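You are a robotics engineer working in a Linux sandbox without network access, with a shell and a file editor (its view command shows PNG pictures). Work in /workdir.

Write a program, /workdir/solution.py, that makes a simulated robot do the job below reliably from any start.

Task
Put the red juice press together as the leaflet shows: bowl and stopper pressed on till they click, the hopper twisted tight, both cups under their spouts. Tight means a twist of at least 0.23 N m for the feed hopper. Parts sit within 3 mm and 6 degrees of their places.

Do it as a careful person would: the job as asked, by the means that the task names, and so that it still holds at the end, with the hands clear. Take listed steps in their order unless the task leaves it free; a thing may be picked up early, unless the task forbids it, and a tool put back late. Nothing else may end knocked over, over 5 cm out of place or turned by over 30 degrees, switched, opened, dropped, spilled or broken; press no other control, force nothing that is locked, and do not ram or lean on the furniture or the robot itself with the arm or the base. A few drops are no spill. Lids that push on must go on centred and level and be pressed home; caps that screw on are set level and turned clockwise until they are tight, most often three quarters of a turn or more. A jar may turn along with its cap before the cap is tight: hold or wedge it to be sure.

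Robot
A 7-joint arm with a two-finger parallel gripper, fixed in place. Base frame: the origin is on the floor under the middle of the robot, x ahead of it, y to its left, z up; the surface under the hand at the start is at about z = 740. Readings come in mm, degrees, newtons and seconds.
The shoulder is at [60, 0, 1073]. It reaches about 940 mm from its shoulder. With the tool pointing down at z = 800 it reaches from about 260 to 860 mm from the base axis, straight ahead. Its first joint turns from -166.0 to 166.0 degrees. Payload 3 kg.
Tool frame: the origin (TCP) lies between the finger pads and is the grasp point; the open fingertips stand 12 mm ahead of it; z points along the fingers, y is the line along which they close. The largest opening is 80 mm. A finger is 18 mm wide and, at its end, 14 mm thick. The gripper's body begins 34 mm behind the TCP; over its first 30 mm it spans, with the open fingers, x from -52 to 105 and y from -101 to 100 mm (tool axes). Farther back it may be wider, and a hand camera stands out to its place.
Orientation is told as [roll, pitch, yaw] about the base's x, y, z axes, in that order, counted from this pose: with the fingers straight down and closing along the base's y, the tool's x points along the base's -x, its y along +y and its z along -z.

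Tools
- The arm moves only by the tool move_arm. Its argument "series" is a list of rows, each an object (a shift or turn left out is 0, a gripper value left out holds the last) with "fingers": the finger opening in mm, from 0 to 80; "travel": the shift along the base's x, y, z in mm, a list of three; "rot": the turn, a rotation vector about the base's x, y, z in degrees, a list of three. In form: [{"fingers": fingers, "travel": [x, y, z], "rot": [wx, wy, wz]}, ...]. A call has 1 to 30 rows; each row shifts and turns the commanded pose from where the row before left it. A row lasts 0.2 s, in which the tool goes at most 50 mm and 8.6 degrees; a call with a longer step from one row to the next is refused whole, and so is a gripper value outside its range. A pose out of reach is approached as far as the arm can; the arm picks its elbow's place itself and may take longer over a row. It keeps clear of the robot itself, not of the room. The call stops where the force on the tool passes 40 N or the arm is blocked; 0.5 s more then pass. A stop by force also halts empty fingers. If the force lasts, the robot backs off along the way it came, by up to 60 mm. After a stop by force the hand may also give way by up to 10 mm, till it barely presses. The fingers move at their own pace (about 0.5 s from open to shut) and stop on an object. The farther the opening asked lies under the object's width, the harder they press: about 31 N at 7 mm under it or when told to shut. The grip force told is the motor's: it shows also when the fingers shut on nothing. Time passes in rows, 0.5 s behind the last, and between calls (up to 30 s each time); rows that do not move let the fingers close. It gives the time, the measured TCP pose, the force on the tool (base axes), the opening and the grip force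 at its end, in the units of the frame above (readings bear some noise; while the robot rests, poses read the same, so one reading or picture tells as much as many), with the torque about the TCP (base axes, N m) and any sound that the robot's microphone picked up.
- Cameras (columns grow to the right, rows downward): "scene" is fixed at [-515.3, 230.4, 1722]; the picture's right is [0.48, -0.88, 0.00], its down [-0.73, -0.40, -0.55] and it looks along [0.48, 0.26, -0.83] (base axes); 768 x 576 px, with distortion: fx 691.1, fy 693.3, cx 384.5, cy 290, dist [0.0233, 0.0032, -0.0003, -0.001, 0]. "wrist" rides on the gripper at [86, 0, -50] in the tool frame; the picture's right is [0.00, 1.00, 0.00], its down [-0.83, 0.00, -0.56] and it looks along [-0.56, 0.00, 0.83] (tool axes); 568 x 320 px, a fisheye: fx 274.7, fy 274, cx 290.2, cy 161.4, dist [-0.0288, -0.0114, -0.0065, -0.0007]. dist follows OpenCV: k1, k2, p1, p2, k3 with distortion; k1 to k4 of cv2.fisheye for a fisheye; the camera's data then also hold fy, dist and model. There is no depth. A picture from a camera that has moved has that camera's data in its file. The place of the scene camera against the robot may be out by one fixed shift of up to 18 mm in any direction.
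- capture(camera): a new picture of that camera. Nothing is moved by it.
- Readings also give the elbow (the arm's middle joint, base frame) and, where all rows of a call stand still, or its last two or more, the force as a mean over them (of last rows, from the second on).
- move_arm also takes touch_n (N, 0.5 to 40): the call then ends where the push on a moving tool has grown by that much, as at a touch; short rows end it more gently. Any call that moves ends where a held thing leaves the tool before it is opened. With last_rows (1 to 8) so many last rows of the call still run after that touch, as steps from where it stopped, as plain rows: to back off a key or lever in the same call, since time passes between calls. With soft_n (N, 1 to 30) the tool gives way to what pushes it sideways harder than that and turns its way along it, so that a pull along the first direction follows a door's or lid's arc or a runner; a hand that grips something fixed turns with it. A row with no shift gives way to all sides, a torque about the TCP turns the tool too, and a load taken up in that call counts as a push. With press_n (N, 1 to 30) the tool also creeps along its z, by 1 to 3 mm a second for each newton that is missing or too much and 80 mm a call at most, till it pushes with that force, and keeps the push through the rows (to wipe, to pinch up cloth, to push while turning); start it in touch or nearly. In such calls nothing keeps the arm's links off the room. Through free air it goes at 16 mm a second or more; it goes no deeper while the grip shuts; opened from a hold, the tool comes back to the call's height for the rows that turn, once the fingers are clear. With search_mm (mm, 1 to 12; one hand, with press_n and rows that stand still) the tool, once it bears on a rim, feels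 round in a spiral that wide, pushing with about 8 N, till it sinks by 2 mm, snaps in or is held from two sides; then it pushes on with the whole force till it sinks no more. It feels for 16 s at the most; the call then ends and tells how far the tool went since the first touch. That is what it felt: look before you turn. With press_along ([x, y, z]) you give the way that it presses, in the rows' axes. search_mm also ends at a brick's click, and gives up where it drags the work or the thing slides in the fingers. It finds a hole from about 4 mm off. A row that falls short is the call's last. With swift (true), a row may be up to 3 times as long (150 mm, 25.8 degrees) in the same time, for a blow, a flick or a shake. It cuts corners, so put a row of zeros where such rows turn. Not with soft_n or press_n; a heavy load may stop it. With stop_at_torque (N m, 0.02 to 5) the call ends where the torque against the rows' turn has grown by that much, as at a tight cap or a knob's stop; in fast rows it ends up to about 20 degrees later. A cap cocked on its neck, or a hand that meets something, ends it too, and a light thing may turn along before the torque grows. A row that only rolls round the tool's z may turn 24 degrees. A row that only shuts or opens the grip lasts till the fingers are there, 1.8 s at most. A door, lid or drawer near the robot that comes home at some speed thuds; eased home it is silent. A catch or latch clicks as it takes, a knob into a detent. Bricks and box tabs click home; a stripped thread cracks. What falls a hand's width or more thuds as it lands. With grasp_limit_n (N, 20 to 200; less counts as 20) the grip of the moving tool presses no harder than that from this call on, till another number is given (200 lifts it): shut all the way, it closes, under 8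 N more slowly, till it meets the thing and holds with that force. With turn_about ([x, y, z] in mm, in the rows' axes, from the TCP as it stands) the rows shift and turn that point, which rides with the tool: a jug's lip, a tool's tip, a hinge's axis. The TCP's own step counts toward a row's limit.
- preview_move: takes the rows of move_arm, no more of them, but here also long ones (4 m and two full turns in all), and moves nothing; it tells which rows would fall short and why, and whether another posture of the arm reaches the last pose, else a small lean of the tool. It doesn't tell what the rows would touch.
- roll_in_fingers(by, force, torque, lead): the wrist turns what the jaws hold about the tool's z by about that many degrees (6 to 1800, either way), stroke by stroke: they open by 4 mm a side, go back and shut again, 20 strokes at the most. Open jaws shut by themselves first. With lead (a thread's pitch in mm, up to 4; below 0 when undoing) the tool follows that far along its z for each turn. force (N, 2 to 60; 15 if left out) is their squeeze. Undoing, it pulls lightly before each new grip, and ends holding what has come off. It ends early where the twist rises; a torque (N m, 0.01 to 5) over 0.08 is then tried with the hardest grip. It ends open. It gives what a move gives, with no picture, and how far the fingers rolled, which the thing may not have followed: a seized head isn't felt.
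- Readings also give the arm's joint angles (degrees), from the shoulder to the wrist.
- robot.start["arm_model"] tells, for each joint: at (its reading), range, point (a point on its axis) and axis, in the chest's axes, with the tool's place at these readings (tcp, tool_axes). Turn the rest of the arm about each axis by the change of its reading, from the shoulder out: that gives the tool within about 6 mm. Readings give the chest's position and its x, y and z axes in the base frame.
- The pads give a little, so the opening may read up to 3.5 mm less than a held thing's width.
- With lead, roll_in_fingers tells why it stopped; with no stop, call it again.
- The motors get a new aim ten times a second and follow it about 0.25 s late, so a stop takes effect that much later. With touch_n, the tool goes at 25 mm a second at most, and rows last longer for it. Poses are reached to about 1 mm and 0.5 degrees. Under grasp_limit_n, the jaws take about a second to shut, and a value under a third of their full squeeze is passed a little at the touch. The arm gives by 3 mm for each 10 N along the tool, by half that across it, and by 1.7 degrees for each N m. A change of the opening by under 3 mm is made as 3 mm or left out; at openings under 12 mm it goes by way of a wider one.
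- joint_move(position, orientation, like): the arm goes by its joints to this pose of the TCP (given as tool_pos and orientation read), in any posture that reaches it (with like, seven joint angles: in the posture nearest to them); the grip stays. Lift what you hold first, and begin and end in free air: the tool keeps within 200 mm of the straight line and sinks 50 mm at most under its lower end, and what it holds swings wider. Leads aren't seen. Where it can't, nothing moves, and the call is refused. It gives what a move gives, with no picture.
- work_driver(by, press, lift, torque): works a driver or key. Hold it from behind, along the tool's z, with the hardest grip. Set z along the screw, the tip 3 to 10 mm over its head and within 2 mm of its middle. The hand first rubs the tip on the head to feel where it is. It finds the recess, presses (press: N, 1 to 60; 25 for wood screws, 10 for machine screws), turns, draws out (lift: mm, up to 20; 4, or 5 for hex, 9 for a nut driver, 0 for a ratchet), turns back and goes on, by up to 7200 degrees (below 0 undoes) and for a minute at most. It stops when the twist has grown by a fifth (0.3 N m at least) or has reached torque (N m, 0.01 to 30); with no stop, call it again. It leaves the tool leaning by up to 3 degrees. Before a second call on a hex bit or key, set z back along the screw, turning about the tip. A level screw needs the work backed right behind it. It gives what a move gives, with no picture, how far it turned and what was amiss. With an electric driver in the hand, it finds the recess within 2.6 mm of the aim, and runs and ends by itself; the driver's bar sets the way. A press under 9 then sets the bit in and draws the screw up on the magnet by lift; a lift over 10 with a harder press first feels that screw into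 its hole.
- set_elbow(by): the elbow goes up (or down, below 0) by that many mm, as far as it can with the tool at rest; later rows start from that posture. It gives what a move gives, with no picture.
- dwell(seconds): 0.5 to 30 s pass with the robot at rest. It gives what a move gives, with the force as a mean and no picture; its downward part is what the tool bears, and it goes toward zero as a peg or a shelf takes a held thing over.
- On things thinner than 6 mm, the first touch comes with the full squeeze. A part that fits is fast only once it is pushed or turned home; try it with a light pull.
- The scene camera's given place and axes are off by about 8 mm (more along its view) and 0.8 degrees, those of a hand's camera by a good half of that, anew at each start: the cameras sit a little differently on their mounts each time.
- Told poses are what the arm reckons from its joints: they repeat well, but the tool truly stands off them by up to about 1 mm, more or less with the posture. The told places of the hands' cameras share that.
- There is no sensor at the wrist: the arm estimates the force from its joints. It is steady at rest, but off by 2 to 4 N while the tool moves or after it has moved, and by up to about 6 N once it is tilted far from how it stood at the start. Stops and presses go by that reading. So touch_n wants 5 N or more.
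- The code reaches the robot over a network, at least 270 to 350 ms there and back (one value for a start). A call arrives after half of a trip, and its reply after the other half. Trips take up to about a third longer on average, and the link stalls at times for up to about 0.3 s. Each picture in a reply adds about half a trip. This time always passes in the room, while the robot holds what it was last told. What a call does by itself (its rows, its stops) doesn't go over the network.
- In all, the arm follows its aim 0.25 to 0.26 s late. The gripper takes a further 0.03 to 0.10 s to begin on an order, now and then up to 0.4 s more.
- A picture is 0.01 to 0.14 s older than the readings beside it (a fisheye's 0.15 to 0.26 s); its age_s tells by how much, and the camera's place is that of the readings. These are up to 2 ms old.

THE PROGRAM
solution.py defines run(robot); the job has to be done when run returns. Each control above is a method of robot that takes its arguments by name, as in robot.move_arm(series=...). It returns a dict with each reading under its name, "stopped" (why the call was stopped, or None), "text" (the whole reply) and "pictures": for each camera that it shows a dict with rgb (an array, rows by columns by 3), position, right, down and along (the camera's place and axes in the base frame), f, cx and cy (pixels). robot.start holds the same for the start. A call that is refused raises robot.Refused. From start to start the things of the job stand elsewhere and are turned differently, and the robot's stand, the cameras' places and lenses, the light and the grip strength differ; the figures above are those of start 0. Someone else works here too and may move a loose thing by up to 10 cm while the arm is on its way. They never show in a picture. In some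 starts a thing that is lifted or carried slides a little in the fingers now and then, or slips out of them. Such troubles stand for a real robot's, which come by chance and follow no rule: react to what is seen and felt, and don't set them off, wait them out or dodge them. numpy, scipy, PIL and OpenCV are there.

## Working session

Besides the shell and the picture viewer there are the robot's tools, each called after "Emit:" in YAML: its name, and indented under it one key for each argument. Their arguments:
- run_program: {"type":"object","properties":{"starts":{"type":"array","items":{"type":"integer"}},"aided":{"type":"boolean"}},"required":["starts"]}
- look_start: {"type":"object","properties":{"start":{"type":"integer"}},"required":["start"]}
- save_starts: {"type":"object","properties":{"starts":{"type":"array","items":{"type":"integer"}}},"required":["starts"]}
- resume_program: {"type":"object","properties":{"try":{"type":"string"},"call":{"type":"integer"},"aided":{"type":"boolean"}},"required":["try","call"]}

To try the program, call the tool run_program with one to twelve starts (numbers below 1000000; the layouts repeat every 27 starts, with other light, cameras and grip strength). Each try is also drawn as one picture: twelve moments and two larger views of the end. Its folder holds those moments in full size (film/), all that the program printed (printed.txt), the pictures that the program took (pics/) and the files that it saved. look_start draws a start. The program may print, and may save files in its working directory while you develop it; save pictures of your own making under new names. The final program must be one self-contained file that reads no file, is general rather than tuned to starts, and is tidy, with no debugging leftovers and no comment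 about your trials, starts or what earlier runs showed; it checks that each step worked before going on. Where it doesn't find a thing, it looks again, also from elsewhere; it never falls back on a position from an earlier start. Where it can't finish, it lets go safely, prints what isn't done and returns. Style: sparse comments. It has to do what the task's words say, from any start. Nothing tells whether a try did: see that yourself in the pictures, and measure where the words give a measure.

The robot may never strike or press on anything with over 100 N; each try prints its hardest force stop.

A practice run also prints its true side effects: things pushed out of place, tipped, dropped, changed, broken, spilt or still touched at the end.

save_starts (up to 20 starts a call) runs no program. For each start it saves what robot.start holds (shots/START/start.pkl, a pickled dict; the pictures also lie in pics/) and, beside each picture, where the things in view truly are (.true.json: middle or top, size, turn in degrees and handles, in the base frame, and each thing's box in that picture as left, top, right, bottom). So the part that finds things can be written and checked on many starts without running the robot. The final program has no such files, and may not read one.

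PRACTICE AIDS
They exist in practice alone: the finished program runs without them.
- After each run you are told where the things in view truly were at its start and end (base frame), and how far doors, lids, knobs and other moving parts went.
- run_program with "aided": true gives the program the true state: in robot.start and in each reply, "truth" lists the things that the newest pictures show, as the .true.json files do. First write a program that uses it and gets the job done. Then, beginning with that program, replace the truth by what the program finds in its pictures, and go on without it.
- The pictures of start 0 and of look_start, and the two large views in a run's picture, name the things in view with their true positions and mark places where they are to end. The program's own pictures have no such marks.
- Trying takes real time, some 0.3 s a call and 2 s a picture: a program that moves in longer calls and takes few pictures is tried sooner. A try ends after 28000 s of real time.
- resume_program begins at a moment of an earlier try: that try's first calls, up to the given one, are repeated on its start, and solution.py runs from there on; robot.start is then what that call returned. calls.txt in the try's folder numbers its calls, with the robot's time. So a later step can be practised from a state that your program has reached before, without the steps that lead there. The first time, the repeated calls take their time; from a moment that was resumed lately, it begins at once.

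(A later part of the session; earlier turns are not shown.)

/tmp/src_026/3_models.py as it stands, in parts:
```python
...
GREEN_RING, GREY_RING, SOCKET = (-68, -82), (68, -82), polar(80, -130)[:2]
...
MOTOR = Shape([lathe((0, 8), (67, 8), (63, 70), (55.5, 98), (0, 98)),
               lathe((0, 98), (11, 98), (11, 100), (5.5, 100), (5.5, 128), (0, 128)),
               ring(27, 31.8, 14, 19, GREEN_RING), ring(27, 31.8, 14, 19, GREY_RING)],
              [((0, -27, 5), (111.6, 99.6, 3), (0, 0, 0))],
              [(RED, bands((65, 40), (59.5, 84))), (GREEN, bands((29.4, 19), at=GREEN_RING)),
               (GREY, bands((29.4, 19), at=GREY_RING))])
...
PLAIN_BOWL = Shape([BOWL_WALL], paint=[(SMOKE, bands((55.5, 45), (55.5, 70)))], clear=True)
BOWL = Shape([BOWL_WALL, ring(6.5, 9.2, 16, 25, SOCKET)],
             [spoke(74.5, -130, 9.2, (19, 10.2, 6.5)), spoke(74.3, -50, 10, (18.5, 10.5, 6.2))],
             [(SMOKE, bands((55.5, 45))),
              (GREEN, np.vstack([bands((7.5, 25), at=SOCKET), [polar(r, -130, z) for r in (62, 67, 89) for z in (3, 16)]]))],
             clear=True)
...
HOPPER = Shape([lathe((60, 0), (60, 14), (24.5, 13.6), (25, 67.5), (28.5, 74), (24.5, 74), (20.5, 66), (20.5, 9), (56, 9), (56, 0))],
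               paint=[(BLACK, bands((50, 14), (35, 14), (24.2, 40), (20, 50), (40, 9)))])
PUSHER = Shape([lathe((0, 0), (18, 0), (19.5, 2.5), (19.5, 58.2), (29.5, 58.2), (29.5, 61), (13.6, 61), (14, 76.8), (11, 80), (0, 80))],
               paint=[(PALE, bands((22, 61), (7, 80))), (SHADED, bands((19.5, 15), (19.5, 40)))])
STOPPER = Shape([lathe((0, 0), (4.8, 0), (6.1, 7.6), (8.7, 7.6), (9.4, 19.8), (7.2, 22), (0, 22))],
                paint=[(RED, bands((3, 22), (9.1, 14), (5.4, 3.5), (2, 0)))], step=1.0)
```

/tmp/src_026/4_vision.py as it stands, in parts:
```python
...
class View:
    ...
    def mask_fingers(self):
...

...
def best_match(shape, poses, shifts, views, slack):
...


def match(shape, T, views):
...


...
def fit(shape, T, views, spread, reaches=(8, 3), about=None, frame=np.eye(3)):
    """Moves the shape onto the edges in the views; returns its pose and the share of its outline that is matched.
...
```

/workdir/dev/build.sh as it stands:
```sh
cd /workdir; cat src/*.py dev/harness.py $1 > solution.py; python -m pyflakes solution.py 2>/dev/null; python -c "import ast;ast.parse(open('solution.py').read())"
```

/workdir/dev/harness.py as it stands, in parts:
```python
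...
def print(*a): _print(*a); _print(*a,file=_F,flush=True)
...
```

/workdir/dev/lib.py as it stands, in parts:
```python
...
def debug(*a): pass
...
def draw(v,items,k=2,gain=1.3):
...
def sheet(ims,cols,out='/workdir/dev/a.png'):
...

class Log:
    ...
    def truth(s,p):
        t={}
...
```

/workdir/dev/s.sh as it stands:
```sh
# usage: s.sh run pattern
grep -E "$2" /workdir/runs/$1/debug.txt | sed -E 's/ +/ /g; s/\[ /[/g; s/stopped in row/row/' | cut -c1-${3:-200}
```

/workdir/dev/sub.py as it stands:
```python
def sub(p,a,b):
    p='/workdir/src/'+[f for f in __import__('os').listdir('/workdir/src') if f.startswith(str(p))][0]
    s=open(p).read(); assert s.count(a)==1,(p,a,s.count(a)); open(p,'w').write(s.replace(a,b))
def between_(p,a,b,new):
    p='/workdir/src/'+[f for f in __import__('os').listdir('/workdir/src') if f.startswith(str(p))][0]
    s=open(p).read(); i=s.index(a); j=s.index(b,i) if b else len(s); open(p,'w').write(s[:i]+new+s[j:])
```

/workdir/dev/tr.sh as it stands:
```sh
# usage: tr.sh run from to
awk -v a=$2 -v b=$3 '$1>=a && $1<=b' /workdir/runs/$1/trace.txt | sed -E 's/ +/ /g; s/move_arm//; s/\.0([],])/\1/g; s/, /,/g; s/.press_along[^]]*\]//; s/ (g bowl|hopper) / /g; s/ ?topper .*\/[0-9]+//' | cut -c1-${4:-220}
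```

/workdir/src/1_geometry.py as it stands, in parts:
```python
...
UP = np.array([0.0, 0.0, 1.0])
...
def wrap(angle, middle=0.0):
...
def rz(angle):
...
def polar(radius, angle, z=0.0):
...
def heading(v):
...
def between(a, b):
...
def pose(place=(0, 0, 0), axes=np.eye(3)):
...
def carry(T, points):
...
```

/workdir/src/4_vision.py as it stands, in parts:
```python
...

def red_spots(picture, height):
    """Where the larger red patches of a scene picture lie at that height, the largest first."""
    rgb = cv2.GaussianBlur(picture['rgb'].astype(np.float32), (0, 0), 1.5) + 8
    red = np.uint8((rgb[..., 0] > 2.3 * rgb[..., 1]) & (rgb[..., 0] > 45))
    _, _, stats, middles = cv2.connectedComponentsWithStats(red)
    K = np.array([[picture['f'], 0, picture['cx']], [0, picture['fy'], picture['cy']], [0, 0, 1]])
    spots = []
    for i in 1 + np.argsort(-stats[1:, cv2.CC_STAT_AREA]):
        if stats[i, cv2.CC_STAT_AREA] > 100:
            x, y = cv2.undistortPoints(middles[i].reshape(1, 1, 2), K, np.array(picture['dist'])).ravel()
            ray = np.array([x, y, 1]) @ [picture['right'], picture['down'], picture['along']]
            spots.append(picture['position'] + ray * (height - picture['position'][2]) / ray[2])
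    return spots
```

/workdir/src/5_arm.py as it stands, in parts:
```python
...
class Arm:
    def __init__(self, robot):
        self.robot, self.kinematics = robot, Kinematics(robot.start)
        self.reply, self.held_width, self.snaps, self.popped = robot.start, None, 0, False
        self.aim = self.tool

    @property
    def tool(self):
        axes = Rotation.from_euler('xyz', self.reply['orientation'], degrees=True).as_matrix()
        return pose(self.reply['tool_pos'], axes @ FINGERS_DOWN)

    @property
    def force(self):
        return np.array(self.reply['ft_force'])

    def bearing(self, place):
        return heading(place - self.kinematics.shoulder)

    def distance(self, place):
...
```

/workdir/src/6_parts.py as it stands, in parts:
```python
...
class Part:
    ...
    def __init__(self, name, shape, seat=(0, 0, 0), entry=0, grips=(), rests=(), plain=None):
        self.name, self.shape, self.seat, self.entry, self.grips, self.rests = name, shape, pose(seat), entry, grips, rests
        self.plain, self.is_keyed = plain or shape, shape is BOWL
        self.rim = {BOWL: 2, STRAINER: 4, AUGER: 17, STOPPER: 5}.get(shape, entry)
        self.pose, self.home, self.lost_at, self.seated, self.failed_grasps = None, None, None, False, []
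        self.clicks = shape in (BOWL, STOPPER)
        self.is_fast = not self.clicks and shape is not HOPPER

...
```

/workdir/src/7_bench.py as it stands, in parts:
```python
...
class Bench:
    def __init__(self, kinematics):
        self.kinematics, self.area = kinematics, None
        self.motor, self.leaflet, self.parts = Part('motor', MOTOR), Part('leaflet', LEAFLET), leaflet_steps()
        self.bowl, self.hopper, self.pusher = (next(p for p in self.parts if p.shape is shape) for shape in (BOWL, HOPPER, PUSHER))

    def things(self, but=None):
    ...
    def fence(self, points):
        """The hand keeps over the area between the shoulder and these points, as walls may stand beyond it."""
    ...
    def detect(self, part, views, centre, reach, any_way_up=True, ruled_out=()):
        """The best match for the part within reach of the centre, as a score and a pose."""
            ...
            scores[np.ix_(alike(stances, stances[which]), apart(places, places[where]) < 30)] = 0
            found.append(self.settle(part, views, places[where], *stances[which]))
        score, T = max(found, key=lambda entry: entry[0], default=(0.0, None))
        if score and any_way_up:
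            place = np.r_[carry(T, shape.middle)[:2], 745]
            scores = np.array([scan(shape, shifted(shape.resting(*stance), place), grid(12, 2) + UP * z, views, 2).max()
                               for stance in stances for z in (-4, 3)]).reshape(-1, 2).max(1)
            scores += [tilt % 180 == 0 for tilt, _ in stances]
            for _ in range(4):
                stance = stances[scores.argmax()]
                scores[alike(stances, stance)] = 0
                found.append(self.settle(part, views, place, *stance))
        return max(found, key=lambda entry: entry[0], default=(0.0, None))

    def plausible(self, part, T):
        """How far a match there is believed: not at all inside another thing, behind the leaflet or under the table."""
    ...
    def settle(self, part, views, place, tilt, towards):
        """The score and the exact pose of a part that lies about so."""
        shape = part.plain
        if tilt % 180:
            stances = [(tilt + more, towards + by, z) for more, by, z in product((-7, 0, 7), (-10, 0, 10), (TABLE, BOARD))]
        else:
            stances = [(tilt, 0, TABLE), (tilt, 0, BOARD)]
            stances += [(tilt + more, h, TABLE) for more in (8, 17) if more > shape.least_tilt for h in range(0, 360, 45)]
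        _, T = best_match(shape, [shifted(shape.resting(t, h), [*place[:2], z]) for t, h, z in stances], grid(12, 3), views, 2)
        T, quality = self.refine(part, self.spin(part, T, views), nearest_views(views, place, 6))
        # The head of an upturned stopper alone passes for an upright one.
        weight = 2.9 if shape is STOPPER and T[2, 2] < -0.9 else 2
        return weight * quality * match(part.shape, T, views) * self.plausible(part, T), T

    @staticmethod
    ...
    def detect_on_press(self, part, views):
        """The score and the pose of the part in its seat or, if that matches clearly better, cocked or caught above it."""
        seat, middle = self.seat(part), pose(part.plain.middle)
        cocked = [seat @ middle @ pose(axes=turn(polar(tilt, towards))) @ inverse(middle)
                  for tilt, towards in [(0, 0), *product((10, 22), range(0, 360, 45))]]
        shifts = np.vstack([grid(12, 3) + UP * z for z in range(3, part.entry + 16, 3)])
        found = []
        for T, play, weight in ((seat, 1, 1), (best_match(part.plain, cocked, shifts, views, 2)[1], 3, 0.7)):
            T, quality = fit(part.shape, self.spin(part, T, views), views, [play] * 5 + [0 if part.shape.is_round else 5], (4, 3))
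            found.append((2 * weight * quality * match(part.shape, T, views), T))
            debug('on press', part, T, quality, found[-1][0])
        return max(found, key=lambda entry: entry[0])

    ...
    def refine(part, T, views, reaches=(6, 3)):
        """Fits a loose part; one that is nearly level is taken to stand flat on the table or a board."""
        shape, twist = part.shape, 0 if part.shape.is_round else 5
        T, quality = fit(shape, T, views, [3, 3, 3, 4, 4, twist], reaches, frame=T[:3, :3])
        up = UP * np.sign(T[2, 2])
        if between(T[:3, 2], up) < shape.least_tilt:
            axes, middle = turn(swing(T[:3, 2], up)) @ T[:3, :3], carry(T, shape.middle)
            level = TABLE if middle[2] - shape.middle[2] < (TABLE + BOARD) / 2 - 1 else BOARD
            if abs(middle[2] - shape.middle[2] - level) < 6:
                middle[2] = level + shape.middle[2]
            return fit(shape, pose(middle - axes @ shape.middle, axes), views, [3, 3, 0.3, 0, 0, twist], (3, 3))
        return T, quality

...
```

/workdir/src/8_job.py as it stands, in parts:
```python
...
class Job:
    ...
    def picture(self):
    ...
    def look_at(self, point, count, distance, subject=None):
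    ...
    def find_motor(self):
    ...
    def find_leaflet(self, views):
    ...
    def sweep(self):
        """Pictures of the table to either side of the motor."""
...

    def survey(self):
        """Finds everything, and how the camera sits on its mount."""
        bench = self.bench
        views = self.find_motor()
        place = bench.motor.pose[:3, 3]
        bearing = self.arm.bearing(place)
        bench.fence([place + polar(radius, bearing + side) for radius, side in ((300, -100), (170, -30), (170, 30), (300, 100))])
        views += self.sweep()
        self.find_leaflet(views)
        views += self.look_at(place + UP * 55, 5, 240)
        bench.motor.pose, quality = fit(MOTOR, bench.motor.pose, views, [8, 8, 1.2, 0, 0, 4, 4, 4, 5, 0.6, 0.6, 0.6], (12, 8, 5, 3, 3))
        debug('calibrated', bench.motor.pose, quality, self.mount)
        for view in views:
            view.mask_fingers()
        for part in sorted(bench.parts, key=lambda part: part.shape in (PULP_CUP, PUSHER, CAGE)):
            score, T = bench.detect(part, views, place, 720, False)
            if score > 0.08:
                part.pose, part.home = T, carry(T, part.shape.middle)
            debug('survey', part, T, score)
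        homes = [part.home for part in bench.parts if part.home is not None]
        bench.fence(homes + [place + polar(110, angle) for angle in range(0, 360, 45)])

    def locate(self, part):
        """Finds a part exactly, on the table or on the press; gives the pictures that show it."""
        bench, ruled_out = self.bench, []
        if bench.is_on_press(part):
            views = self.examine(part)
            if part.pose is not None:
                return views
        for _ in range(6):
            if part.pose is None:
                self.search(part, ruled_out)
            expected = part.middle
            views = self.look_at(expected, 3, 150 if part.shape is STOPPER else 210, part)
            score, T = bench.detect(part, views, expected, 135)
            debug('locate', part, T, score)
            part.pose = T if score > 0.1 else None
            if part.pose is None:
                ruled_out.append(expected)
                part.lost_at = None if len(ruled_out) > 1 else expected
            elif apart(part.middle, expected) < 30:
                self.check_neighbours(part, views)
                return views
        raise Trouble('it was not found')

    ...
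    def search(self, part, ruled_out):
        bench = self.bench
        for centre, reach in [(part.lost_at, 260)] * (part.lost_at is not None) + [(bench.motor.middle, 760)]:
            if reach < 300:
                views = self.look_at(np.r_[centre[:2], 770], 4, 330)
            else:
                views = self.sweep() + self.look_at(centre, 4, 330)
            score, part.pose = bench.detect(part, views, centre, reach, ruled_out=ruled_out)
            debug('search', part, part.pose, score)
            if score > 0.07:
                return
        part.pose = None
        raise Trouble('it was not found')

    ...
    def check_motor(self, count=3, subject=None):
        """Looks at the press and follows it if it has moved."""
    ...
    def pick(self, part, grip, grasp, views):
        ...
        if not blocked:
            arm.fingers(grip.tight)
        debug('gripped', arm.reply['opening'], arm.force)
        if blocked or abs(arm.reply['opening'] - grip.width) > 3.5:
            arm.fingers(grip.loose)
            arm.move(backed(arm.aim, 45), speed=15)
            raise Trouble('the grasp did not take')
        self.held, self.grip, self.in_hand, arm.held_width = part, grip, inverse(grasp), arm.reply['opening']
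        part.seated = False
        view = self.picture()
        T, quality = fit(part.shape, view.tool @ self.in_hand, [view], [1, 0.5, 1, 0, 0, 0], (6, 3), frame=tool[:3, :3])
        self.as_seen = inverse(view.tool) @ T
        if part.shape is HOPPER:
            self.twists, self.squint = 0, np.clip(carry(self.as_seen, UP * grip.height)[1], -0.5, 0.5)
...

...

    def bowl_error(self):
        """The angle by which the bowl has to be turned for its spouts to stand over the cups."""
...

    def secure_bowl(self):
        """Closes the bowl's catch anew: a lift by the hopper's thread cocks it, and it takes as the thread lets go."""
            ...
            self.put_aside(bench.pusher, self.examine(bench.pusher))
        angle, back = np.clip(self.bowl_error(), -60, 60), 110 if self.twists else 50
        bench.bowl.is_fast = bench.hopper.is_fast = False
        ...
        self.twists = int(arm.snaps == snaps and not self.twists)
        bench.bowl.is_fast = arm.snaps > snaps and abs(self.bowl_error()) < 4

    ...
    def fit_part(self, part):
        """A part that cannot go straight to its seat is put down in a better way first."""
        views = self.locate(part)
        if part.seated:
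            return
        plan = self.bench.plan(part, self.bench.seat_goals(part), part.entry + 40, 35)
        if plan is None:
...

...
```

```bash
cd /workdir; cat > /tmp/e.py <<'E'
exec(open('/workdir/dev/sub.py').read())
sub(4,'''def red_spots(''','''def fit_turn(shape, T, views):
    """Fits just the turn round the shape's own axis, as little of its outline shows that."""
    return fit(shape, T, views, [0, 0, 0, 0, 0, 8], (16, 4), frame=T[:3, :3])


def red_spots(''')
sub(7,'''        self.bowl, self.hopper, self.pusher = (next(p for p in self.parts if p.shape is shape) for shape in (BOWL, HOPPER, PUSHER))
''','''        self.bowl, self.hopper, self.pusher, self.stopper = (p for p in self.parts if p.shape in (BOWL, HOPPER, PUSHER, STOPPER))
''')
sub(7,'''        # The head of an upturned stopper alone passes for an upright one.
        weight = 2.9 if shape is STOPPER and T[2, 2] < -0.9 else 2
        return weight * quality * match(part.shape, T, views) * self.plausible(part, T), T
''','''        # The head of an upturned stopper alone passes for an upright one; an upright bowl passes for an upturned one.
        weight = {STOPPER: 2.9, PLAIN_BOWL: 1.6}.get(shape, 2) if T[2, 2] < -0.9 else 2
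        score = max(match(shape if shape.clear else part.shape, T, views), match(part.shape, T, views))
        return weight * quality * score * self.plausible(part, T), T
''')
sub(7,'''(4, 3))
            found.append((2 * weight''','''(4, 3))
            if part.is_keyed:
                T, quality = fit_turn(part.shape, T, views)
            found.append((2 * weight''')
sub(7,'''reaches, frame=T[:3, :3])
        up = ''','''reaches, frame=T[:3, :3])
        if part.is_keyed:
            T, quality = fit_turn(shape, T, views)
        up = ''')
between_(8,'''    def survey(self):''','''        for view in views:
            view.mask_fingers()''','''    def calibrate(self):
        """Finds the motor, the leaflet and how the camera sits on its mount; gives pictures of the whole table."""
        bench = self.bench
        for _ in range(3):
            self.mount[:], bench.motor.pose = 0, None
            views = self.find_motor()
            place = bench.motor.pose[:3, 3]
            bearing = self.arm.bearing(place)
            bench.fence([place + polar(radius, bearing + side) for radius, side in ((300, -100), (170, -30), (170, 30), (300, 100))])
            views += self.sweep()
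            self.find_leaflet(views)
            views += self.look_at(place + UP * 55, 5, 240)
            bench.motor.pose, quality = fit(MOTOR, bench.motor.pose, views, [8, 8, 1.2, 0, 0, 4, 4, 4, 5, 0.6, 0.6, 0.6], (12, 8, 5, 3, 3))
            debug('calibrated', bench.motor.pose, quality, self.mount)
            # The first and the last picture disagree if the motor was moved in between.
            if min(fit(MOTOR, bench.motor.pose, [view], [0] * 6, (3,))[1] for view in (views[0], views[-1])) > 0.33:
                break
        return views

    def survey(self):
        bench, views = self.bench, self.calibrate()
        place = bench.motor.pose[:3, 3]
''')
sub(8,'''        for _ in range(6):
            if part.pose is None:''','''        for _ in range(4):
            if part.pose is None:''')
sub(8,'''            part.pose = T if score > 0.1 else None
            if part.pose is None:
                ruled_out.append(expected)
''','''            part.pose = T if score > part.least_score else None
            if part.pose is None:
                ruled_out.append(expected)
                part.misses += 1
''')
sub(8,'''            if score > 0.07:
                return
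        part.pose = None
''','''            if score > 0.7 * part.least_score:
                return
        part.pose, part.misses = None, part.misses + 1
''')
sub(8,'''        part.seated = False
        view = self.picture()''','''        part.seated, part.misses = False, 0
        view = self.picture()''')
sub(6,'''        self.pose, self.home, self.lost_at, self.seated, self.failed_grasps = None, None, None, False, []
''','''        self.pose, self.home, self.lost_at, self.seated, self.failed_grasps, self.misses = None, None, None, False, [], 0
''')
sub(6,'''    @property
    def top(self):
        return carry(self.pose, 2 * self.shape.middle)
''','''    @property
    def least_score(self):
        """The longer it is missed, the poorer a match will do."""
        return max(0.1 - 0.012 * self.misses, 0.05)
''')
between_(8,'''    def bowl_error(self):''','''    def secure_bowl''','''    def measure_bowl(self):
        """The angle by which the bowl's spouts stand off from the cups; the stopper's seat follows that."""
        views, seat = self.check_motor(4), self.bench.seat(self.bench.bowl)
        _, T = best_match(BOWL, [seat @ pose(axes=rz(yaw)) for yaw in range(-180, 180, 4)], np.zeros((1, 3)), views, 2)
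        T, _ = fit(BOWL, fit_turn(BOWL, T, views)[0], views, [0.5, 0.5, 1, 0, 0, 4], (3,))
        debug('bowl', self.bench.bowl, T)
        skew = wrap(heading(T[:3, 0]) - heading(seat[:3, 0]))
        self.bench.stopper.seat[:2, 3] = rz(skew)[:2, :2] @ SOCKET
        return skew

''')
sub(8,'''np.clip(self.bowl_error(), -60, 60), 110''','''np.clip(-self.measure_bowl(), -60, 60), 110''')
sub(8,'''abs(self.bowl_error()) < 4''','''abs(self.measure_bowl()) < 4''')
sub(8,'''        views = self.locate(part)
        if part.seated:
            return
''','''        if part.shape is STOPPER:
            self.measure_bowl()
        views = self.locate(part)
        if part.seated:
            return
''')
E
python /tmp/e.py; grep -n "\.top" src/*.py; sh dev/build.sh; python - <<'E'
exec(open('/workdir/dev/lib.py').read())
L=Log('062_start124'); b=L.bench(65,-2); vs=[L.view(p) for p in (63,64,65)]
s,T=b.detect(b.bowl,vs,np.array([213,744,789.]),135); print(s,T)
vs=[L.view(p) for p in range(73,83)]
s,T=b.detect(b.bowl,vs,b.motor.middle,760); print(s,T)
E
```

```text
0.13389612302278034 [[ -0.87   0.48  -0.   212.67]
 [ -0.48  -0.87   0.   744.08]
 [ -0.     0.     1.   747.23]
 [  0.     0.     0.     1.  ]]
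0.13707540009222413 [[ -0.88   0.48   0.   213.1 ]
 [ -0.48  -0.88   0.   744.48]
 [  0.     0.     1.   747.21]
 [  0.     0.     0.     1.  ]]
```

```bash
cd /workdir; cat > /tmp/e.py <<'E'
exec(open('/workdir/dev/sub.py').read())
sub(7,'''        score = max(match(shape if shape.clear else part.shape, T, views), match(part.shape, T, views))
''','''        score = max(match(either, T, views) for either in {shape, part.shape})
''')
sub(8,'''            self.mount[:], bench.motor.pose = 0, None
''','''            self.mount[:] = 0
''')
E
python /tmp/e.py; sh dev/build.sh
```

```text
(no output)
```

Emit:
run_program:
  starts: [121,124,128,129,130,131,132,133]
  aided: true

```text
start 121: the program ran to its end; ended at 3518 s after 2076 calls; force stops 0; side effects: jc juice on the floor; picture: runs/063_start121/film.png
truly, at the start (base frame, mm): juicer motor middle [453.0, 539.0, 804.0], turned -48.0 degrees; juice cup middle [182.0, 551.0, 784.0], turned 142.0 degrees; pulp cup middle [434.0, 262.0, 784.0], turned -171.0 degrees; wiper cage middle [96.0, 756.0, 782.0], turned -107.0 degrees; strainer basket middle [585.0, 219.0, 785.0], turned 95.0 degrees; auger middle [555.0, 343.0, 784.0], turned -45.0 degrees; pusher middle [638.0, 403.0, 788.0], turned -109.0 degrees; juicing bowl middle [313.0, 799.0, 789.0], turned -126.0 degrees; feed hopper middle [802.0, 314.0, 783.0], turned -103.0 degrees; spout stopper middle [371.0, 698.0, 759.0], turned -147.0 degrees; white draining board middle [622.0, 304.0, 744.0], turned -45.0 degrees
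truly, at the end (base frame, mm): juicer motor middle [453.0, 539.0, 804.0], turned -48.0 degrees; pulp cup middle [434.0, 262.0, 784.0], turned -171.0 degrees; wiper cage middle [96.0, 756.0, 782.0], turned -107.0 degrees; strainer basket middle [585.0, 219.0, 785.0], turned 95.0 degrees; auger middle [555.0, 343.0, 784.0], turned -45.0 degrees; pusher middle [638.0, 403.0, 788.0], turned -109.0 degrees; juicing bowl middle [313.0, 799.0, 789.0], turned -126.0 degrees; feed hopper middle [802.0, 314.0, 783.0], turned -103.0 degrees; spout stopper middle [371.0, 698.0, 759.0], turned -147.0 degrees; juicer leaflet middle [517.0, 882.0, 873.0], turned -46.0 degrees; teal draining board middle [223.0, 741.0, 744.0], turned -52.0 degrees
juice cup: it slipped out of the fingers
juice cup: it was not found
juice cup: it was not found
juice cup: it was not found
juice cup: it was not found
juice cup: it was not found
juice cup: it was not found
juice cup: it was not found
juice cup: it was not found
juice cup: it was not found
juice cup: it was not found
juice cup: it was not found
juice cup: it was not found
juice cup: it was not found
juice cup: it was not found
juice cup: it was not found
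Not done: juice cup, pulp cup, bowl, wiper cage, strainer, auger, hopper, pusher, stopper

start 124: the program ran to its end; ended at 886 s after 482 calls; force stops 0; side effects: none; picture: runs/063_start124/film.png
truly, at the start (base frame, mm): juicer motor middle [405.0, 442.0, 804.0], turned -46.0 degrees; juice cup middle [124.0, 428.0, 781.0], turned -79.0 degrees; pulp cup middle [405.0, 134.0, 781.0], turned -15.0 degrees; wiper cage middle [70.0, 617.0, 782.0], turned -131.0 degrees; strainer basket middle [620.0, 98.0, 785.0], turned 172.0 degrees; auger middle [493.0, 264.0, 784.0], turned -113.0 degrees; pusher middle [620.0, 313.0, 788.0], turned 88.0 degrees; juicing bowl middle [208.0, 754.0, 789.0], turned -151.0 degrees; feed hopper middle [788.0, 233.0, 783.0], turned 149.0 degrees; spout stopper middle [317.0, 618.0, 759.0], turned -149.0 degrees; white draining board middle [598.0, 205.0, 744.0], turned -45.0 degrees
truly, at the end (base frame, mm): juicer motor middle [405.0, 442.0, 804.0], turned -46.0 degrees; juice cup middle [318.0, 453.0, 788.0], turned -53.0 degrees; pulp cup middle [413.0, 355.0, 788.0], turned -90.0 degrees; pusher middle [424.0, 461.0, 968.0], turned -8.0 degrees; juicing bowl middle [416.0, 453.0, 879.0], turned -46.0 degrees; feed hopper middle [425.0, 461.0, 949.0], turned 113.0 degrees; spout stopper middle [345.0, 454.0, 868.0], turned -167.0 degrees; white draining board middle [598.0, 205.0, 744.0], turned -45.0 degrees
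The juice press is assembled.

start 128: the program ran to its end; ended at 815 s after 462 calls; force stops 0; side effects: none; picture: runs/063_start128/film.png
truly, at the start (base frame, mm): juicer motor middle [404.0, 505.0, 804.0], turned -40.0 degrees; juice cup middle [25.0, 590.0, 784.0], turned -123.0 degrees; pulp cup middle [362.0, 209.0, 784.0], turned -99.0 degrees; wiper cage middle [-39.0, 697.0, 780.0], turned -26.0 degrees; strainer basket middle [583.0, 79.0, 785.0], turned 19.0 degrees; auger middle [446.0, 281.0, 784.0], turned 100.0 degrees; pusher middle [551.0, 417.0, 788.0], turned 133.0 degrees; juicing bowl middle [212.0, 712.0, 789.0], turned 61.0 degrees; feed hopper middle [712.0, 205.0, 785.0], turned -121.0 degrees; spout stopper middle [156.0, 612.0, 759.0], turned 47.0 degrees; teal draining board middle [134.0, 651.0, 744.0], turned -45.0 degrees
truly, at the end (base frame, mm): juicer motor middle [404.0, 505.0, 804.0], turned -40.0 degrees; juice cup middle [317.0, 506.0, 788.0], turned 51.0 degrees; pulp cup middle [421.0, 420.0, 788.0], turned 176.0 degrees; pusher middle [421.0, 526.0, 968.0], turned -167.0 degrees; juicing bowl middle [414.0, 517.0, 879.0], turned -40.0 degrees; feed hopper middle [422.0, 526.0, 949.0], turned -44.0 degrees; spout stopper middle [343.0, 511.0, 868.0], turned 43.0 degrees; white draining board middle [552.0, 233.0, 744.0], turned -43.0 degrees
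The juice press is assembled.

start 129: the program ran to its end; ended at 809 s after 455 calls; force stops 0; side effects: none; picture: runs/063_start129/film.png
truly, at the start (base frame, mm): juicer motor middle [442.0, 556.0, 804.0], turned 136.0 degrees; juice cup middle [48.0, 543.0, 781.0], turned -102.0 degrees; pulp cup middle [454.0, 180.0, 784.0], turned 130.0 degrees; wiper cage middle [146.0, 623.0, 782.0], turned -55.0 degrees; strainer basket middle [606.0, 164.0, 785.0], turned 15.0 degrees; auger middle [447.0, 302.0, 784.0], turned 8.0 degrees; pusher middle [565.0, 370.0, 788.0], turned -40.0 degrees; juicing bowl middle [218.0, 748.0, 789.0], turned -45.0 degrees; feed hopper middle [756.0, 268.0, 785.0], turned 166.0 degrees; spout stopper middle [275.0, 629.0, 759.0], turned 105.0 degrees; white draining board middle [581.0, 281.0, 744.0], turned -42.0 degrees
truly, at the end (base frame, mm): juicer motor middle [442.0, 556.0, 804.0], turned 136.0 degrees; juice cup middle [529.0, 548.0, 788.0], turned 179.0 degrees; pulp cup middle [432.0, 643.0, 788.0], turned 154.0 degrees; pusher middle [422.0, 537.0, 968.0], turned 94.0 degrees; juicing bowl middle [431.0, 546.0, 879.0], turned 136.0 degrees; feed hopper middle [423.0, 537.0, 949.0], turned -150.0 degrees; spout stopper middle [502.0, 546.0, 868.0], turned -57.0 degrees; white draining board middle [581.0, 281.0, 744.0], turned -42.0 degrees
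The juice press is assembled.

start 130: the program ran to its end; ended at 1155 s after 654 calls; force stops 0; side effects: none; picture: runs/063_start130/film.png
truly, at the start (base frame, mm): juicer motor middle [349.0, 521.0, 804.0], turned -130.0 degrees; juice cup middle [38.0, 598.0, 784.0], turned -132.0 degrees; pulp cup middle [422.0, 291.0, 784.0], turned 178.0 degrees; wiper cage middle [52.0, 726.0, 782.0], turned -47.0 degrees; strainer basket middle [587.0, 162.0, 785.0], turned 78.0 degrees; auger middle [482.0, 352.0, 784.0], turned -49.0 degrees; pusher middle [545.0, 406.0, 788.0], turned 52.0 degrees; juicing bowl middle [200.0, 813.0, 789.0], turned -158.0 degrees; feed hopper middle [736.0, 335.0, 783.0], turned 93.0 degrees; spout stopper middle [-33.0, 805.0, 751.0], turned -178.0 degrees; white draining board middle [546.0, 309.0, 744.0], turned -49.0 degrees
truly, at the end (base frame, mm): juicer motor middle [349.0, 521.0, 804.0], turned -130.0 degrees; juice cup middle [351.0, 609.0, 788.0], turned -94.0 degrees; pulp cup middle [264.0, 504.0, 788.0], turned -1.0 degrees; pusher middle [371.0, 504.0, 968.0], turned 131.0 degrees; juicing bowl middle [361.0, 511.0, 879.0], turned -130.0 degrees; feed hopper middle [370.0, 504.0, 949.0], turned -137.0 degrees; spout stopper middle [356.0, 583.0, 868.0], turned -16.0 degrees; teal draining board middle [140.0, 712.0, 744.0], turned -47.0 degrees
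auger: it slipped out of the fingers
stopper: it slipped out of the fingers
The juice press is assembled.

start 131: the program ran to its end; ended at 797 s after 450 calls; force stops 0; side effects: none; picture: runs/063_start131/film.png
truly, at the start (base frame, mm): juicer motor middle [468.0, 485.0, 804.0], turned 54.0 degrees; juice cup middle [167.0, 439.0, 781.0], turned -178.0 degrees; pulp cup middle [522.0, 179.0, 784.0], turned -26.0 degrees; wiper cage middle [138.0, 749.0, 782.0], turned 90.0 degrees; strainer basket middle [657.0, 129.0, 785.0], turned 48.0 degrees; auger middle [491.0, 275.0, 784.0], turned 46.0 degrees; pusher middle [587.0, 240.0, 788.0], turned 25.0 degrees; juicing bowl middle [327.0, 677.0, 789.0], turned -142.0 degrees; feed hopper middle [807.0, 232.0, 783.0], turned -65.0 degrees; spout stopper middle [301.0, 554.0, 759.0], turned -40.0 degrees; white draining board middle [623.0, 235.0, 744.0], turned -43.0 degrees
truly, at the end (base frame, mm): juicer motor middle [468.0, 485.0, 804.0], turned 54.0 degrees; juice cup middle [473.0, 398.0, 788.0], turned 17.0 degrees; pulp cup middle [553.0, 507.0, 788.0], turned -2.0 degrees; pusher middle [447.0, 501.0, 968.0], turned 125.0 degrees; juicing bowl middle [456.0, 494.0, 879.0], turned 53.0 degrees; feed hopper middle [446.0, 501.0, 949.0], turned 27.0 degrees; spout stopper middle [465.0, 423.0, 868.0], turned 74.0 degrees; teal draining board middle [226.0, 653.0, 744.0], turned -50.0 degrees; white draining board middle [623.0, 235.0, 744.0], turned -43.0 degrees; juicer leaflet middle [507.0, 798.0, 873.0], turned -45.0 degrees
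The juice press is assembled.

start 132: the program ran to its end; ended at 861 s after 505 calls; force stops 0; side effects: none; picture: runs/063_start132/film.png
truly, at the start (base frame, mm): juicer motor middle [394.0, 565.0, 804.0], turned -46.0 degrees; juice cup middle [143.0, 571.0, 784.0], turned 35.0 degrees; pulp cup middle [564.0, 215.0, 784.0], turned -105.0 degrees; wiper cage middle [67.0, 745.0, 782.0], turned 100.0 degrees; strainer basket middle [636.0, 294.0, 785.0], turned 48.0 degrees; auger middle [539.0, 363.0, 784.0], turned 63.0 degrees; pusher middle [583.0, 490.0, 788.0], turned -2.0 degrees; juicing bowl middle [230.0, 855.0, 789.0], turned -66.0 degrees; feed hopper middle [736.0, 404.0, 785.0], turned -121.0 degrees; spout stopper middle [297.0, 704.0, 751.0], turned 30.0 degrees
truly, at the end (base frame, mm): juicer motor middle [394.0, 565.0, 804.0], turned -46.0 degrees; juice cup middle [307.0, 575.0, 788.0], turned -128.0 degrees; pulp cup middle [403.0, 478.0, 788.0], turned 31.0 degrees; pusher middle [412.0, 585.0, 968.0], turned -14.0 degrees; juicing bowl middle [405.0, 576.0, 879.0], turned -45.0 degrees; feed hopper middle [413.0, 584.0, 949.0], turned -68.0 degrees; spout stopper middle [334.0, 577.0, 868.0], turned 144.0 degrees; juicer leaflet middle [489.0, 940.0, 873.0], turned -41.0 degrees
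The juice press is assembled.

start 133: the program ran to its end; ended at 1036 s after 601 calls; force stops 0; side effects: none; picture: runs/063_start133/film.png
truly, at the start (base frame, mm): juicer motor middle [472.0, 501.0, 804.0], turned 145.0 degrees; juice cup middle [36.0, 599.0, 784.0], turned -85.0 degrees; pulp cup middle [426.0, 232.0, 782.0], turned 140.0 degrees; wiper cage middle [197.0, 814.0, 782.0], turned -30.0 degrees; strainer basket middle [652.0, 183.0, 785.0], turned 61.0 degrees; auger middle [714.0, 63.0, 780.0], turned -165.0 degrees; pusher middle [644.0, 361.0, 788.0], turned -72.0 degrees; juicing bowl middle [320.0, 698.0, 789.0], turned 151.0 degrees; feed hopper middle [814.0, 268.0, 784.0], turned -160.0 degrees; spout stopper middle [210.0, 554.0, 759.0], turned 48.0 degrees; white draining board middle [625.0, 203.0, 744.0], turned -48.0 degrees
truly, at the end (base frame, mm): juicer motor middle [472.0, 501.0, 804.0], turned 145.0 degrees; juice cup middle [560.0, 508.0, 788.0], turned -62.0 degrees; pulp cup middle [426.0, 232.0, 782.0], turned 140.0 degrees; wiper cage middle [197.0, 814.0, 782.0], turned -30.0 degrees; strainer basket middle [652.0, 183.0, 785.0], turned 61.0 degrees; auger middle [714.0, 63.0, 780.0], turned -165.0 degrees; pusher middle [644.0, 361.0, 788.0], turned -72.0 degrees; juicing bowl middle [320.0, 698.0, 789.0], turned 151.0 degrees; feed hopper middle [814.0, 268.0, 784.0], turned -160.0 degrees; spout stopper middle [210.0, 554.0, 759.0], turned 48.0 degrees; juicer leaflet middle [547.0, 832.0, 873.0], turned -42.0 degrees; teal draining board middle [198.0, 664.0, 744.0], turned -44.0 degrees
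pulp cup: it was not found
pulp cup: it was not found
pulp cup: it was not found
pulp cup: it was not found
pulp cup: it was not found
pulp cup: it was not found
pulp cup: it was not found
pulp cup: it was not found
pulp cup: it was not found
pulp cup: it was not found
pulp cup: it was not found
pulp cup: it was not found
pulp cup: it was not found
pulp cup: it was not found
pulp cup: it was not found
pulp cup: it was not found
pulp cup: it was not found
Not done: pulp cup, bowl, wiper cage, strainer, auger, hopper, pusher, stopper
```

```bash
cd /workdir; sh dev/s.sh 063_start121 "." 190 | head -32; sh dev/tr.sh 063_start121 52 72 150
```

```text
 [10 p4 10s c2] motor <[475.9 557.3 736.3] [0. -0. -47.2] err[3.1 0. -3.7] tilt 0/0 yaw 0.8> 0.60 0.25
 [28 p10 34s c7] leaflet <[517.4 889.7 736.3] [0. 0. -48.7]> 0.17
 ELBOW [40.1, 44.8, 18.9, 73.4, -14.5, 64.1, -172.8] 31
 [44 p15 57s c10] calibrated <[472.7 557.9 737.7] [0. -0. -47.6] err[-0.2 0.7 -2.3] tilt 0/0 yaw 0.4> 0.71 [2.74 0.26 -3.24 0.25 -0.22 0.16]
 [44 p15 57s c12] survey juice cup <[182.6 550.7 747.5] [0. -0. -0.] err[0.6 -0.3 -0.5] tilt 0/0> 0.30
 [44 p15 57s c14] survey bowl <[322.6 791.8 746.4] [-0. 0. -125.7] err[0.7 -0.8 -1.6] tilt 0/0 yaw 0.3> 0.19
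 [44 p15 57s c15] survey strainer <[584.6 221.3 746.1] [-0. -0. -0.] err[-0.4 2.3 -1.9] tilt 0/0> 0.47
 [44 p15 57s c18] survey auger <[553.6 344.9 747.3] [0. 0. -123.] err[-1.4 1.9 -0.7] tilt 0/0> 0.25
 [44 p15 57s c18] survey hopper <[798.4 315. 742.4] [0.9 6.5 -0.1] err[0.6 0.4 -3.8] tilt 7/6> 0.56
 [44 p15 57s c19] survey stopper <[371.1 697.8 746.6] [-0. 0. 0.] err[0.1 -0.2 -1.4] tilt 0/0> 0.63
 [44 p15 57s c19] survey pulp cup <[434.1 262.9 747.3] [-0. -0. 0.] err[0.1 0.9 -0.7] tilt 0/0> 0.38
 [44 p15 57s c21] survey wiper cage <[97.4 755.2 746.2] [0. 0. -0.] err[1.4 -0.8 -1.8] tilt 0/0> 0.34
 [44 p15 57s c21] survey pusher <[637.1 403.9 746.5] [-0. 0. 0.] err[-0.9 0.9 -1.5] tilt 0/0> 0.37
 [53 p18 85s c25] locate juice cup <[181.6 551.3 746.1] [-0. 0. -0.] err[-0.4 0.3 -1.9] tilt 0/0> 0.31
 [53 p18 85s c27] plan 49 0.00 5.00 <[181.6 551.3 795.1] [-21.4 1.8 4.7]> <[366.3 552.8 798.7] [162.4 -1.5 -4.8]>
 [59 p19 100s c27] aim [0.6 0.58 -0.09] [0.55 0.32 -0.02]
 [59 p19 100s c27] before grasp juice cup <[181.1 551.4 745.8] [-0. 0. -0.] err[-0.9 0.4 -2.2] tilt 0/0> 0.64 0.25 [-0.45 0.1 -0.29]
 [59 p19 100s c27] grasp juice cup <[181.3 551.3 745.8] [-0. 0. -0.] err[-0.7 0.3 -2.2] tilt 0/0>
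 [63 p19 107s c27] gripped 55.20 [-0.2 -1.5 -1.5]
 [64 p20 107s c27] as seen juice cup <[181.9 551.6 745.7] [0.1 -0. 0.1] err[-0.1 0.6 -2.3] tilt 0/0> 0.45 [-0.69 -0.04 0.44]
 SLIDE juice cup 67 [-46.7 -95.9 110.2] tilt 93 z 769.0
 STOP row 4: the held thing left the tool; the commanded pose is now the measured one 67
juice cup: it slipped out of the fingers
 HEARD thud 68
 HEARD thud 69
 [81 p24 130s c33] search juice cup <[357.8 547.5 818.6] [89.9 5. -7. ] err[-553.8 353.7 756. ] tilt 171/88> 0.05
 ELBOW [32.1, 33.1, -5.4, 77.2, -10.0, 62.8, -117.1] 84
 [112 p34 180s c44] search juice cup <[151.8 659.8 771.3] [-119.7 76.5 44.8] err[-782.4 493.9 743.4] tilt 91/88> 0.04
juice cup: it was not found
 [124 p38 206s c50] search juice cup <[162.8 662.2 772.5] [-114.6 72.3 52.1] err[-774.2 494.4 744.9] tilt 91/88> 0.04
 ELBOW [59.9, 38.7, -31.0, 74.2, 19.6, 72.2, 89.3] 133
 [155 p48 255s c63] search juice cup <[150.5 659.8 771.4] [-120.9 77. 42.8] err[-783. 494.2 743.2] tilt 92/88> 0.04
52  {} [-51.8 12.5 11.6] t84.7 [190.2,581.8,907.6] [0.2,-0.2,-102.6] F [-0.1,-1,0.1] [0.14,0.11,-0.04] o 80.1 J [59,22,19,117,-10,44,-173] [313,799,78
54  {} [0 0 0] t89.5 [190.4,581.8,907.6] [0.1,-0.2,-102.8] F [-0.2,-1,0] [0.14,0.1,-0.06] o 75.9 J [59,22,19,117,-10,44,-173] [313,799,789] -126.0/0 [
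56  {} [ -4. -27.4 -36.7] t96.7 [187.3,554.8,871.3] [2.6,3.4,18.4] F [-0.9,-0.8,-0.3] [0.19,0.05,-0.11] o 75.9 J [92,21,-16,123,17,37,46] [313,799,789
57  {} [-0.7 -4.6 -6.1] t98.5 [186.3,550.2,865.7] [-0.1,5.1,-21.5] F [1.2,-1.5,-0.8] [0.23,0.27,-0.05] o 75.9 J [97,22,-20,124,22,36,82] [313,799,789]
58  {'touch_n': 8} [ -0.5 -0.2 -25.4] t100.3 [186.3,550.5,839.9] [-0.1,5.1,-21.3] F [-0.4,-1.7,-0.7] [0.27,0.14,0.02] o 75.9 J [96,25,-19,124,24,34,80
60  {} [-1.7 -0.4 -7.2] t102.0 [184,549.8,832.4] [-0.1,5.1,-21.3] F [0.4,-1.9,0.1] [0.24,0.19,0.03] o 75.9 J [97,26,-20,124,25,33,79] [313,799,789] -1
61  {'touch_n': 6} [ -3.1 1.2 -37.9] t104.4 [180.8,551.5,795.1] [-0.1,5.1,-21.3] F [0.9,-0.4,-0.9] [0.12,0.27,-0.01] o 75.9 J [95,31,-17,122,28,30,77]
62  {} [0 0 0] t106.1 [181.3,551.4,795.3] [0.1,5,-21.3] F [-0.1,-1.3,-1.4] [0.11,0.16,-0.1] o 55.2 J [95,31,-17,122,28,29,77] [313,799,789] -126.0/0 [
63  {} [0 0 0] t107.1 [181.3,551.4,795.3] [0.1,5,-21.3] F [-0.2,-1.5,-1.5] [0.14,0.16,-0.09] o 55.2 J [95,31,-17,122,28,29,77] [313,799,789] -126.0/0 
65  {} [ 0. 0. 25.] t109.2 [181.1,551,819.8] [0,5.1,-21.3] F [-1,-1.9,-2.2] [0.19,0.04,-0.19] o 56.1 J [96,28,-18,123,26,32,79] [313,799,789] -126.0/0
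67  {} [ 0. 0. 90.] t111.3 [181.3,551.3,910] [0.2,5,-21.3] F [0.3,-1.4,-1.5] [0.16,0.16,-0.09] o 0.6 J [99,17,-22,124,17,41,86] [313,799,789] -126.0/0
68  {} [0 0 0] t112.7 [181,551.1,910] [0.2,5,-21.3] F [0.1,-1.6,-1.5] [0.2,0.15,-0.09] o 75.9 J [99,16,-22,124,17,41,86] [313,799,789] -126.0/0 [802,3
69 dwell {'seconds': 2} t115.5 [181,551.1,910] [0.2,5,-21.3] F [0.1,-1.7,-1.4] [0.2,0.14,-0.09] o 75.9 J [99,16,-22,124,17,41,86] [313,799,789] -126.0
71  {} [-40.3 -12.7 101. ] t118.8 [140.4,537.8,1010.9] [-0.2,14.1,17.8] F [0.4,-0.3,-0.7] [0.07,0.21,-0.08] o 75.9 J [94,7,-17,118,16,64,52] [313,799,
```

```bash
cd /workdir; sh dev/s.sh 063_start133 "." 170 | head -50
```

```text
 [10 p4 11s c2] motor <[456.4 477.9 739.4] [0. -0. 145.2] err[-0.1 -0.9 -0.6] tilt 0/0 yaw 0.2> 0.61 0.28
 [28 p10 35s c7] leaflet <[544.1 826.3 739.4] [0. 0. -45.7]> 0.21
 [43 p15 58s c10] calibrated <[456.4 478.6 738.5] [-0. -0. 145.4] err[-0.3 -0.2 -1.5] tilt 0/0 yaw 0.4> 0.65 [0.76 -1.68 2.43 -0.2 -0.02 -0.25]
 [43 p15 58s c13] survey juice cup <[35.3 597.9 747.9] [-0. 0. 0.] err[-0.7 -1.1 -0.1] tilt 0/0> 0.24
 [43 p15 58s c16] survey bowl <[313.8 686.9 746.8] [-0. 0. 150.8] err[-0.8 -1.5 -1.2] tilt 0/0 yaw -0.2> 0.14
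 [43 p15 58s c17] survey strainer <[651. 184.1 746.8] [-0. 0. -0.] err[-1. 1.1 -1.2] tilt 0/0> 0.40
 [43 p15 58s c19] survey auger <[709.1 68.7 742.4] [-5.2 15.7 -139.2] err[-0. -0.5 -2.5] tilt 13/10> 0.20
 [43 p15 58s c20] survey hopper <[811.9 265.3 742.4] [-4.3 6.3 -0.1] err[2. 0.1 -4.9] tilt 8/6> 0.39
 [43 p15 58s c20] survey stopper <[209.9 553. 747.4] [0. 0. 0.] err[-0.1 -1. -0.6] tilt 0/0> 0.43
 [43 p15 58s c21] survey pulp cup <[138.6 198. 739.5] [-11.1 -0.2 0. ] err[-287.5 -27. -7.2] tilt 11/17> 0.09
 [43 p15 58s c23] survey wiper cage <[197.5 812.3 747.7] [0. 0. -0.] err[0.5 -1.7 -0.3] tilt 0/0> 0.24
 [43 p15 58s c24] survey pusher <[643.1 361.5 747.3] [0. 0. -0.] err[-0.9 0.5 -0.7] tilt 0/0> 0.38
 ELBOW [56.7, 26.3, 28.4, 114.0, 2.3, 45.1, -101.2] 49
 ELBOW [67.0, 32.0, 20.4, 101.1, 0.5, 56.9, -127.4] 53
 [54 p18 89s c27] locate juice cup <[36.1 598.9 747.4] [0. 0. -0.] err[0.1 -0.1 -0.6] tilt 0/0> 0.23
 [54 p18 89s c28] plan 49 0.00 5.00 <[36.1 598.9 796.4] [17.5 -1.5 4.8]> <[558.9 507.5 799.5] [40.4 -3.2 3.8]>
 [59 p19 102s c28] aim [-0.42 -0.28 -0.15] [-0.12 -0.16 0.28]
 [59 p19 102s c29] before grasp juice cup <[34.8 598.9 746.8] [-0. 0. -0.] err[-1.2 -0.1 -1.2] tilt 0/0> 0.52 0.28 [-1.34 -0.08 -0.64]
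 [59 p19 102s c29] grasp juice cup <[34.9 598.8 746.7] [-0. 0. -0.] err[-1.1 -0.2 -1.3] tilt 0/0>
 [63 p19 108s c29] gripped 54.80 [1.4 0.6 1.6]
 [64 p20 108s c29] as seen juice cup <[34. 599.1 746.5] [0. 0.2 0.1] err[-0.9 -0.9 -1.5] tilt 0/0> 0.36 [0.33 -0.05 0.58]
 [70 p21 123s c29] inspect juice cup <[558.3 507.9 782.2] [-0.1 -0.1 22.9] err[-0.8 -0.1 -0.8] tilt 0/0> 0.36 0.42 [0.35 0.18 0.48]
 [70 p21 123s c29] motor <[456.4 479.4 738.7] [-0. -0. 145.] err[-0.1 0.6 -1.3] tilt 0/0 yaw 0.0> 0.63 [0.02 0.89 0.18]
 [72 p21 127s c29] lowered 0.95 [-0.1 -0.9 0.8] True
 [72 p21 127s c29] inserted juice cup <[559.7 508.4 751.4] [0.1 0.2 22.8] err[-0.2 0.4 -0.6] tilt 0/0> 0.95
 ELBOW [73.6, 30.1, -25.1, 97.5, 14.9, 55.7, 85.1] 78
 [85 p24 145s c30] check motor <[456.3 478.4 738.5] [-0. -0. 145.4] err[-0.4 -0.4 -1.5] tilt 0/0 yaw 0.4> 0.55
 [85 p24 145s c30] on press juice cup <[559.2 507.8 750.3] [-0.1 -0.2 145.4] err[-0.9 -0.3 -1.7] tilt 0/0> 0.39 0.16
 [85 p24 145s c30] on press juice cup <[559.2 507.9 750.3] [-0.1 -0.2 145.4] err[-0.9 -0.2 -1.7] tilt 0/0> 0.40 0.11
 [85 p24 145s c30] verify juice cup <[559.2 507.8 750.3] [-0.1 -0.2 145.4] err[-0.9 -0.3 -1.7] tilt 0/0> 0.16 True
 [94 p27 156s c32] locate pulp cup <[108.7 169.1 789.5] [0.4 0.6 -79.8] err[-281.8 -62.6 1.1] tilt 100/17> 0.10
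 [103 p30 168s c34] locate pulp cup <[60.4 182. 813.8] [-90. 12.5 12.6] err[-373.4 -42.3 -2.5] tilt 162/17> 0.06
 [115 p34 181s c39] search pulp cup <[0.2 110.3 743.6] [0.1 -22.8 0. ] err[-439.8 -121.7 -5.2] tilt 23/17> 0.08
 [118 p35 189s c39] locate pulp cup <[-137. 50.3 777.2] [-42.2 -31.1 -75.4] err[-530.1 -195.3 -10.1] tilt 98/17> 0.19
 [118 p35 189s c40] locate pulp cup None 0.00
pulp cup: it was not found
 ELBOW [50.8, 35.3, 25.7, 77.7, -15.6, 70.5, -120.1] 136
 [149 p45 237s c49] search pulp cup <[577.4 696.9 748.6] [-16.6 19. -0.3] err[163. 475. -0.8] tilt 25/17> 0.00
pulp cup: it was not found
 [179 p55 290s c60] search pulp cup <[577.7 697.7 748.2] [-15.7 19.9 -0.6] err[163.9 475.1 -1.3] tilt 25/17> 0.00
pulp cup: it was not found
 [209 p65 342s c70] search pulp cup <[577.6 692.5 750. ] [-18.3 18.5 0. ] err[162.8 471.6 0.4] tilt 26/17> 0.00
pulp cup: it was not found
 ELBOW [51.9, 34.7, 23.8, 78.2, -14.4, 69.8, -120.2] 221
 [240 p75 394s c81] search pulp cup <[588.6 698.9 743. ] [-16.2 16.6 -0.1] err[172.8 476.8 -5.9] tilt 23/17> 0.00
pulp cup: it was not found
 [270 p85 448s c92] search pulp cup <[575.3 688.5 742.8] [-18.1 16.6 0.2] err[159.4 467.5 -6.5] tilt 25/17> 0.00
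pulp cup: it was not found
 [300 p95 500s c102] search pulp cup <[577.7 696.5 748.3] [-17.3 18.7 -0.3] err[163.1 475. -1.2] tilt 25/17> 0.00
pulp cup: it was not found
```

```bash
cd /workdir; cat > dev/t32.py <<'E'
exec(open('/workdir/dev/lib.py').read())
L=Log('063_start133')
print(L.truth(15)['pulp cup'])
sheet([draw(L.view(p),[],1) for p in (5,6,7,8,9,10,36,37,38,39,40,41)],3)
E
python dev/t32.py
```

```text
{'name': 'pulp cup', 'centre': [426.0, 232.0, 782.0], 'size': [58.0, 58.0, 72.0], 'yaw': 140.0, 'tilt': 17, 'foot_top_z': [737.0, 826.0]}
```

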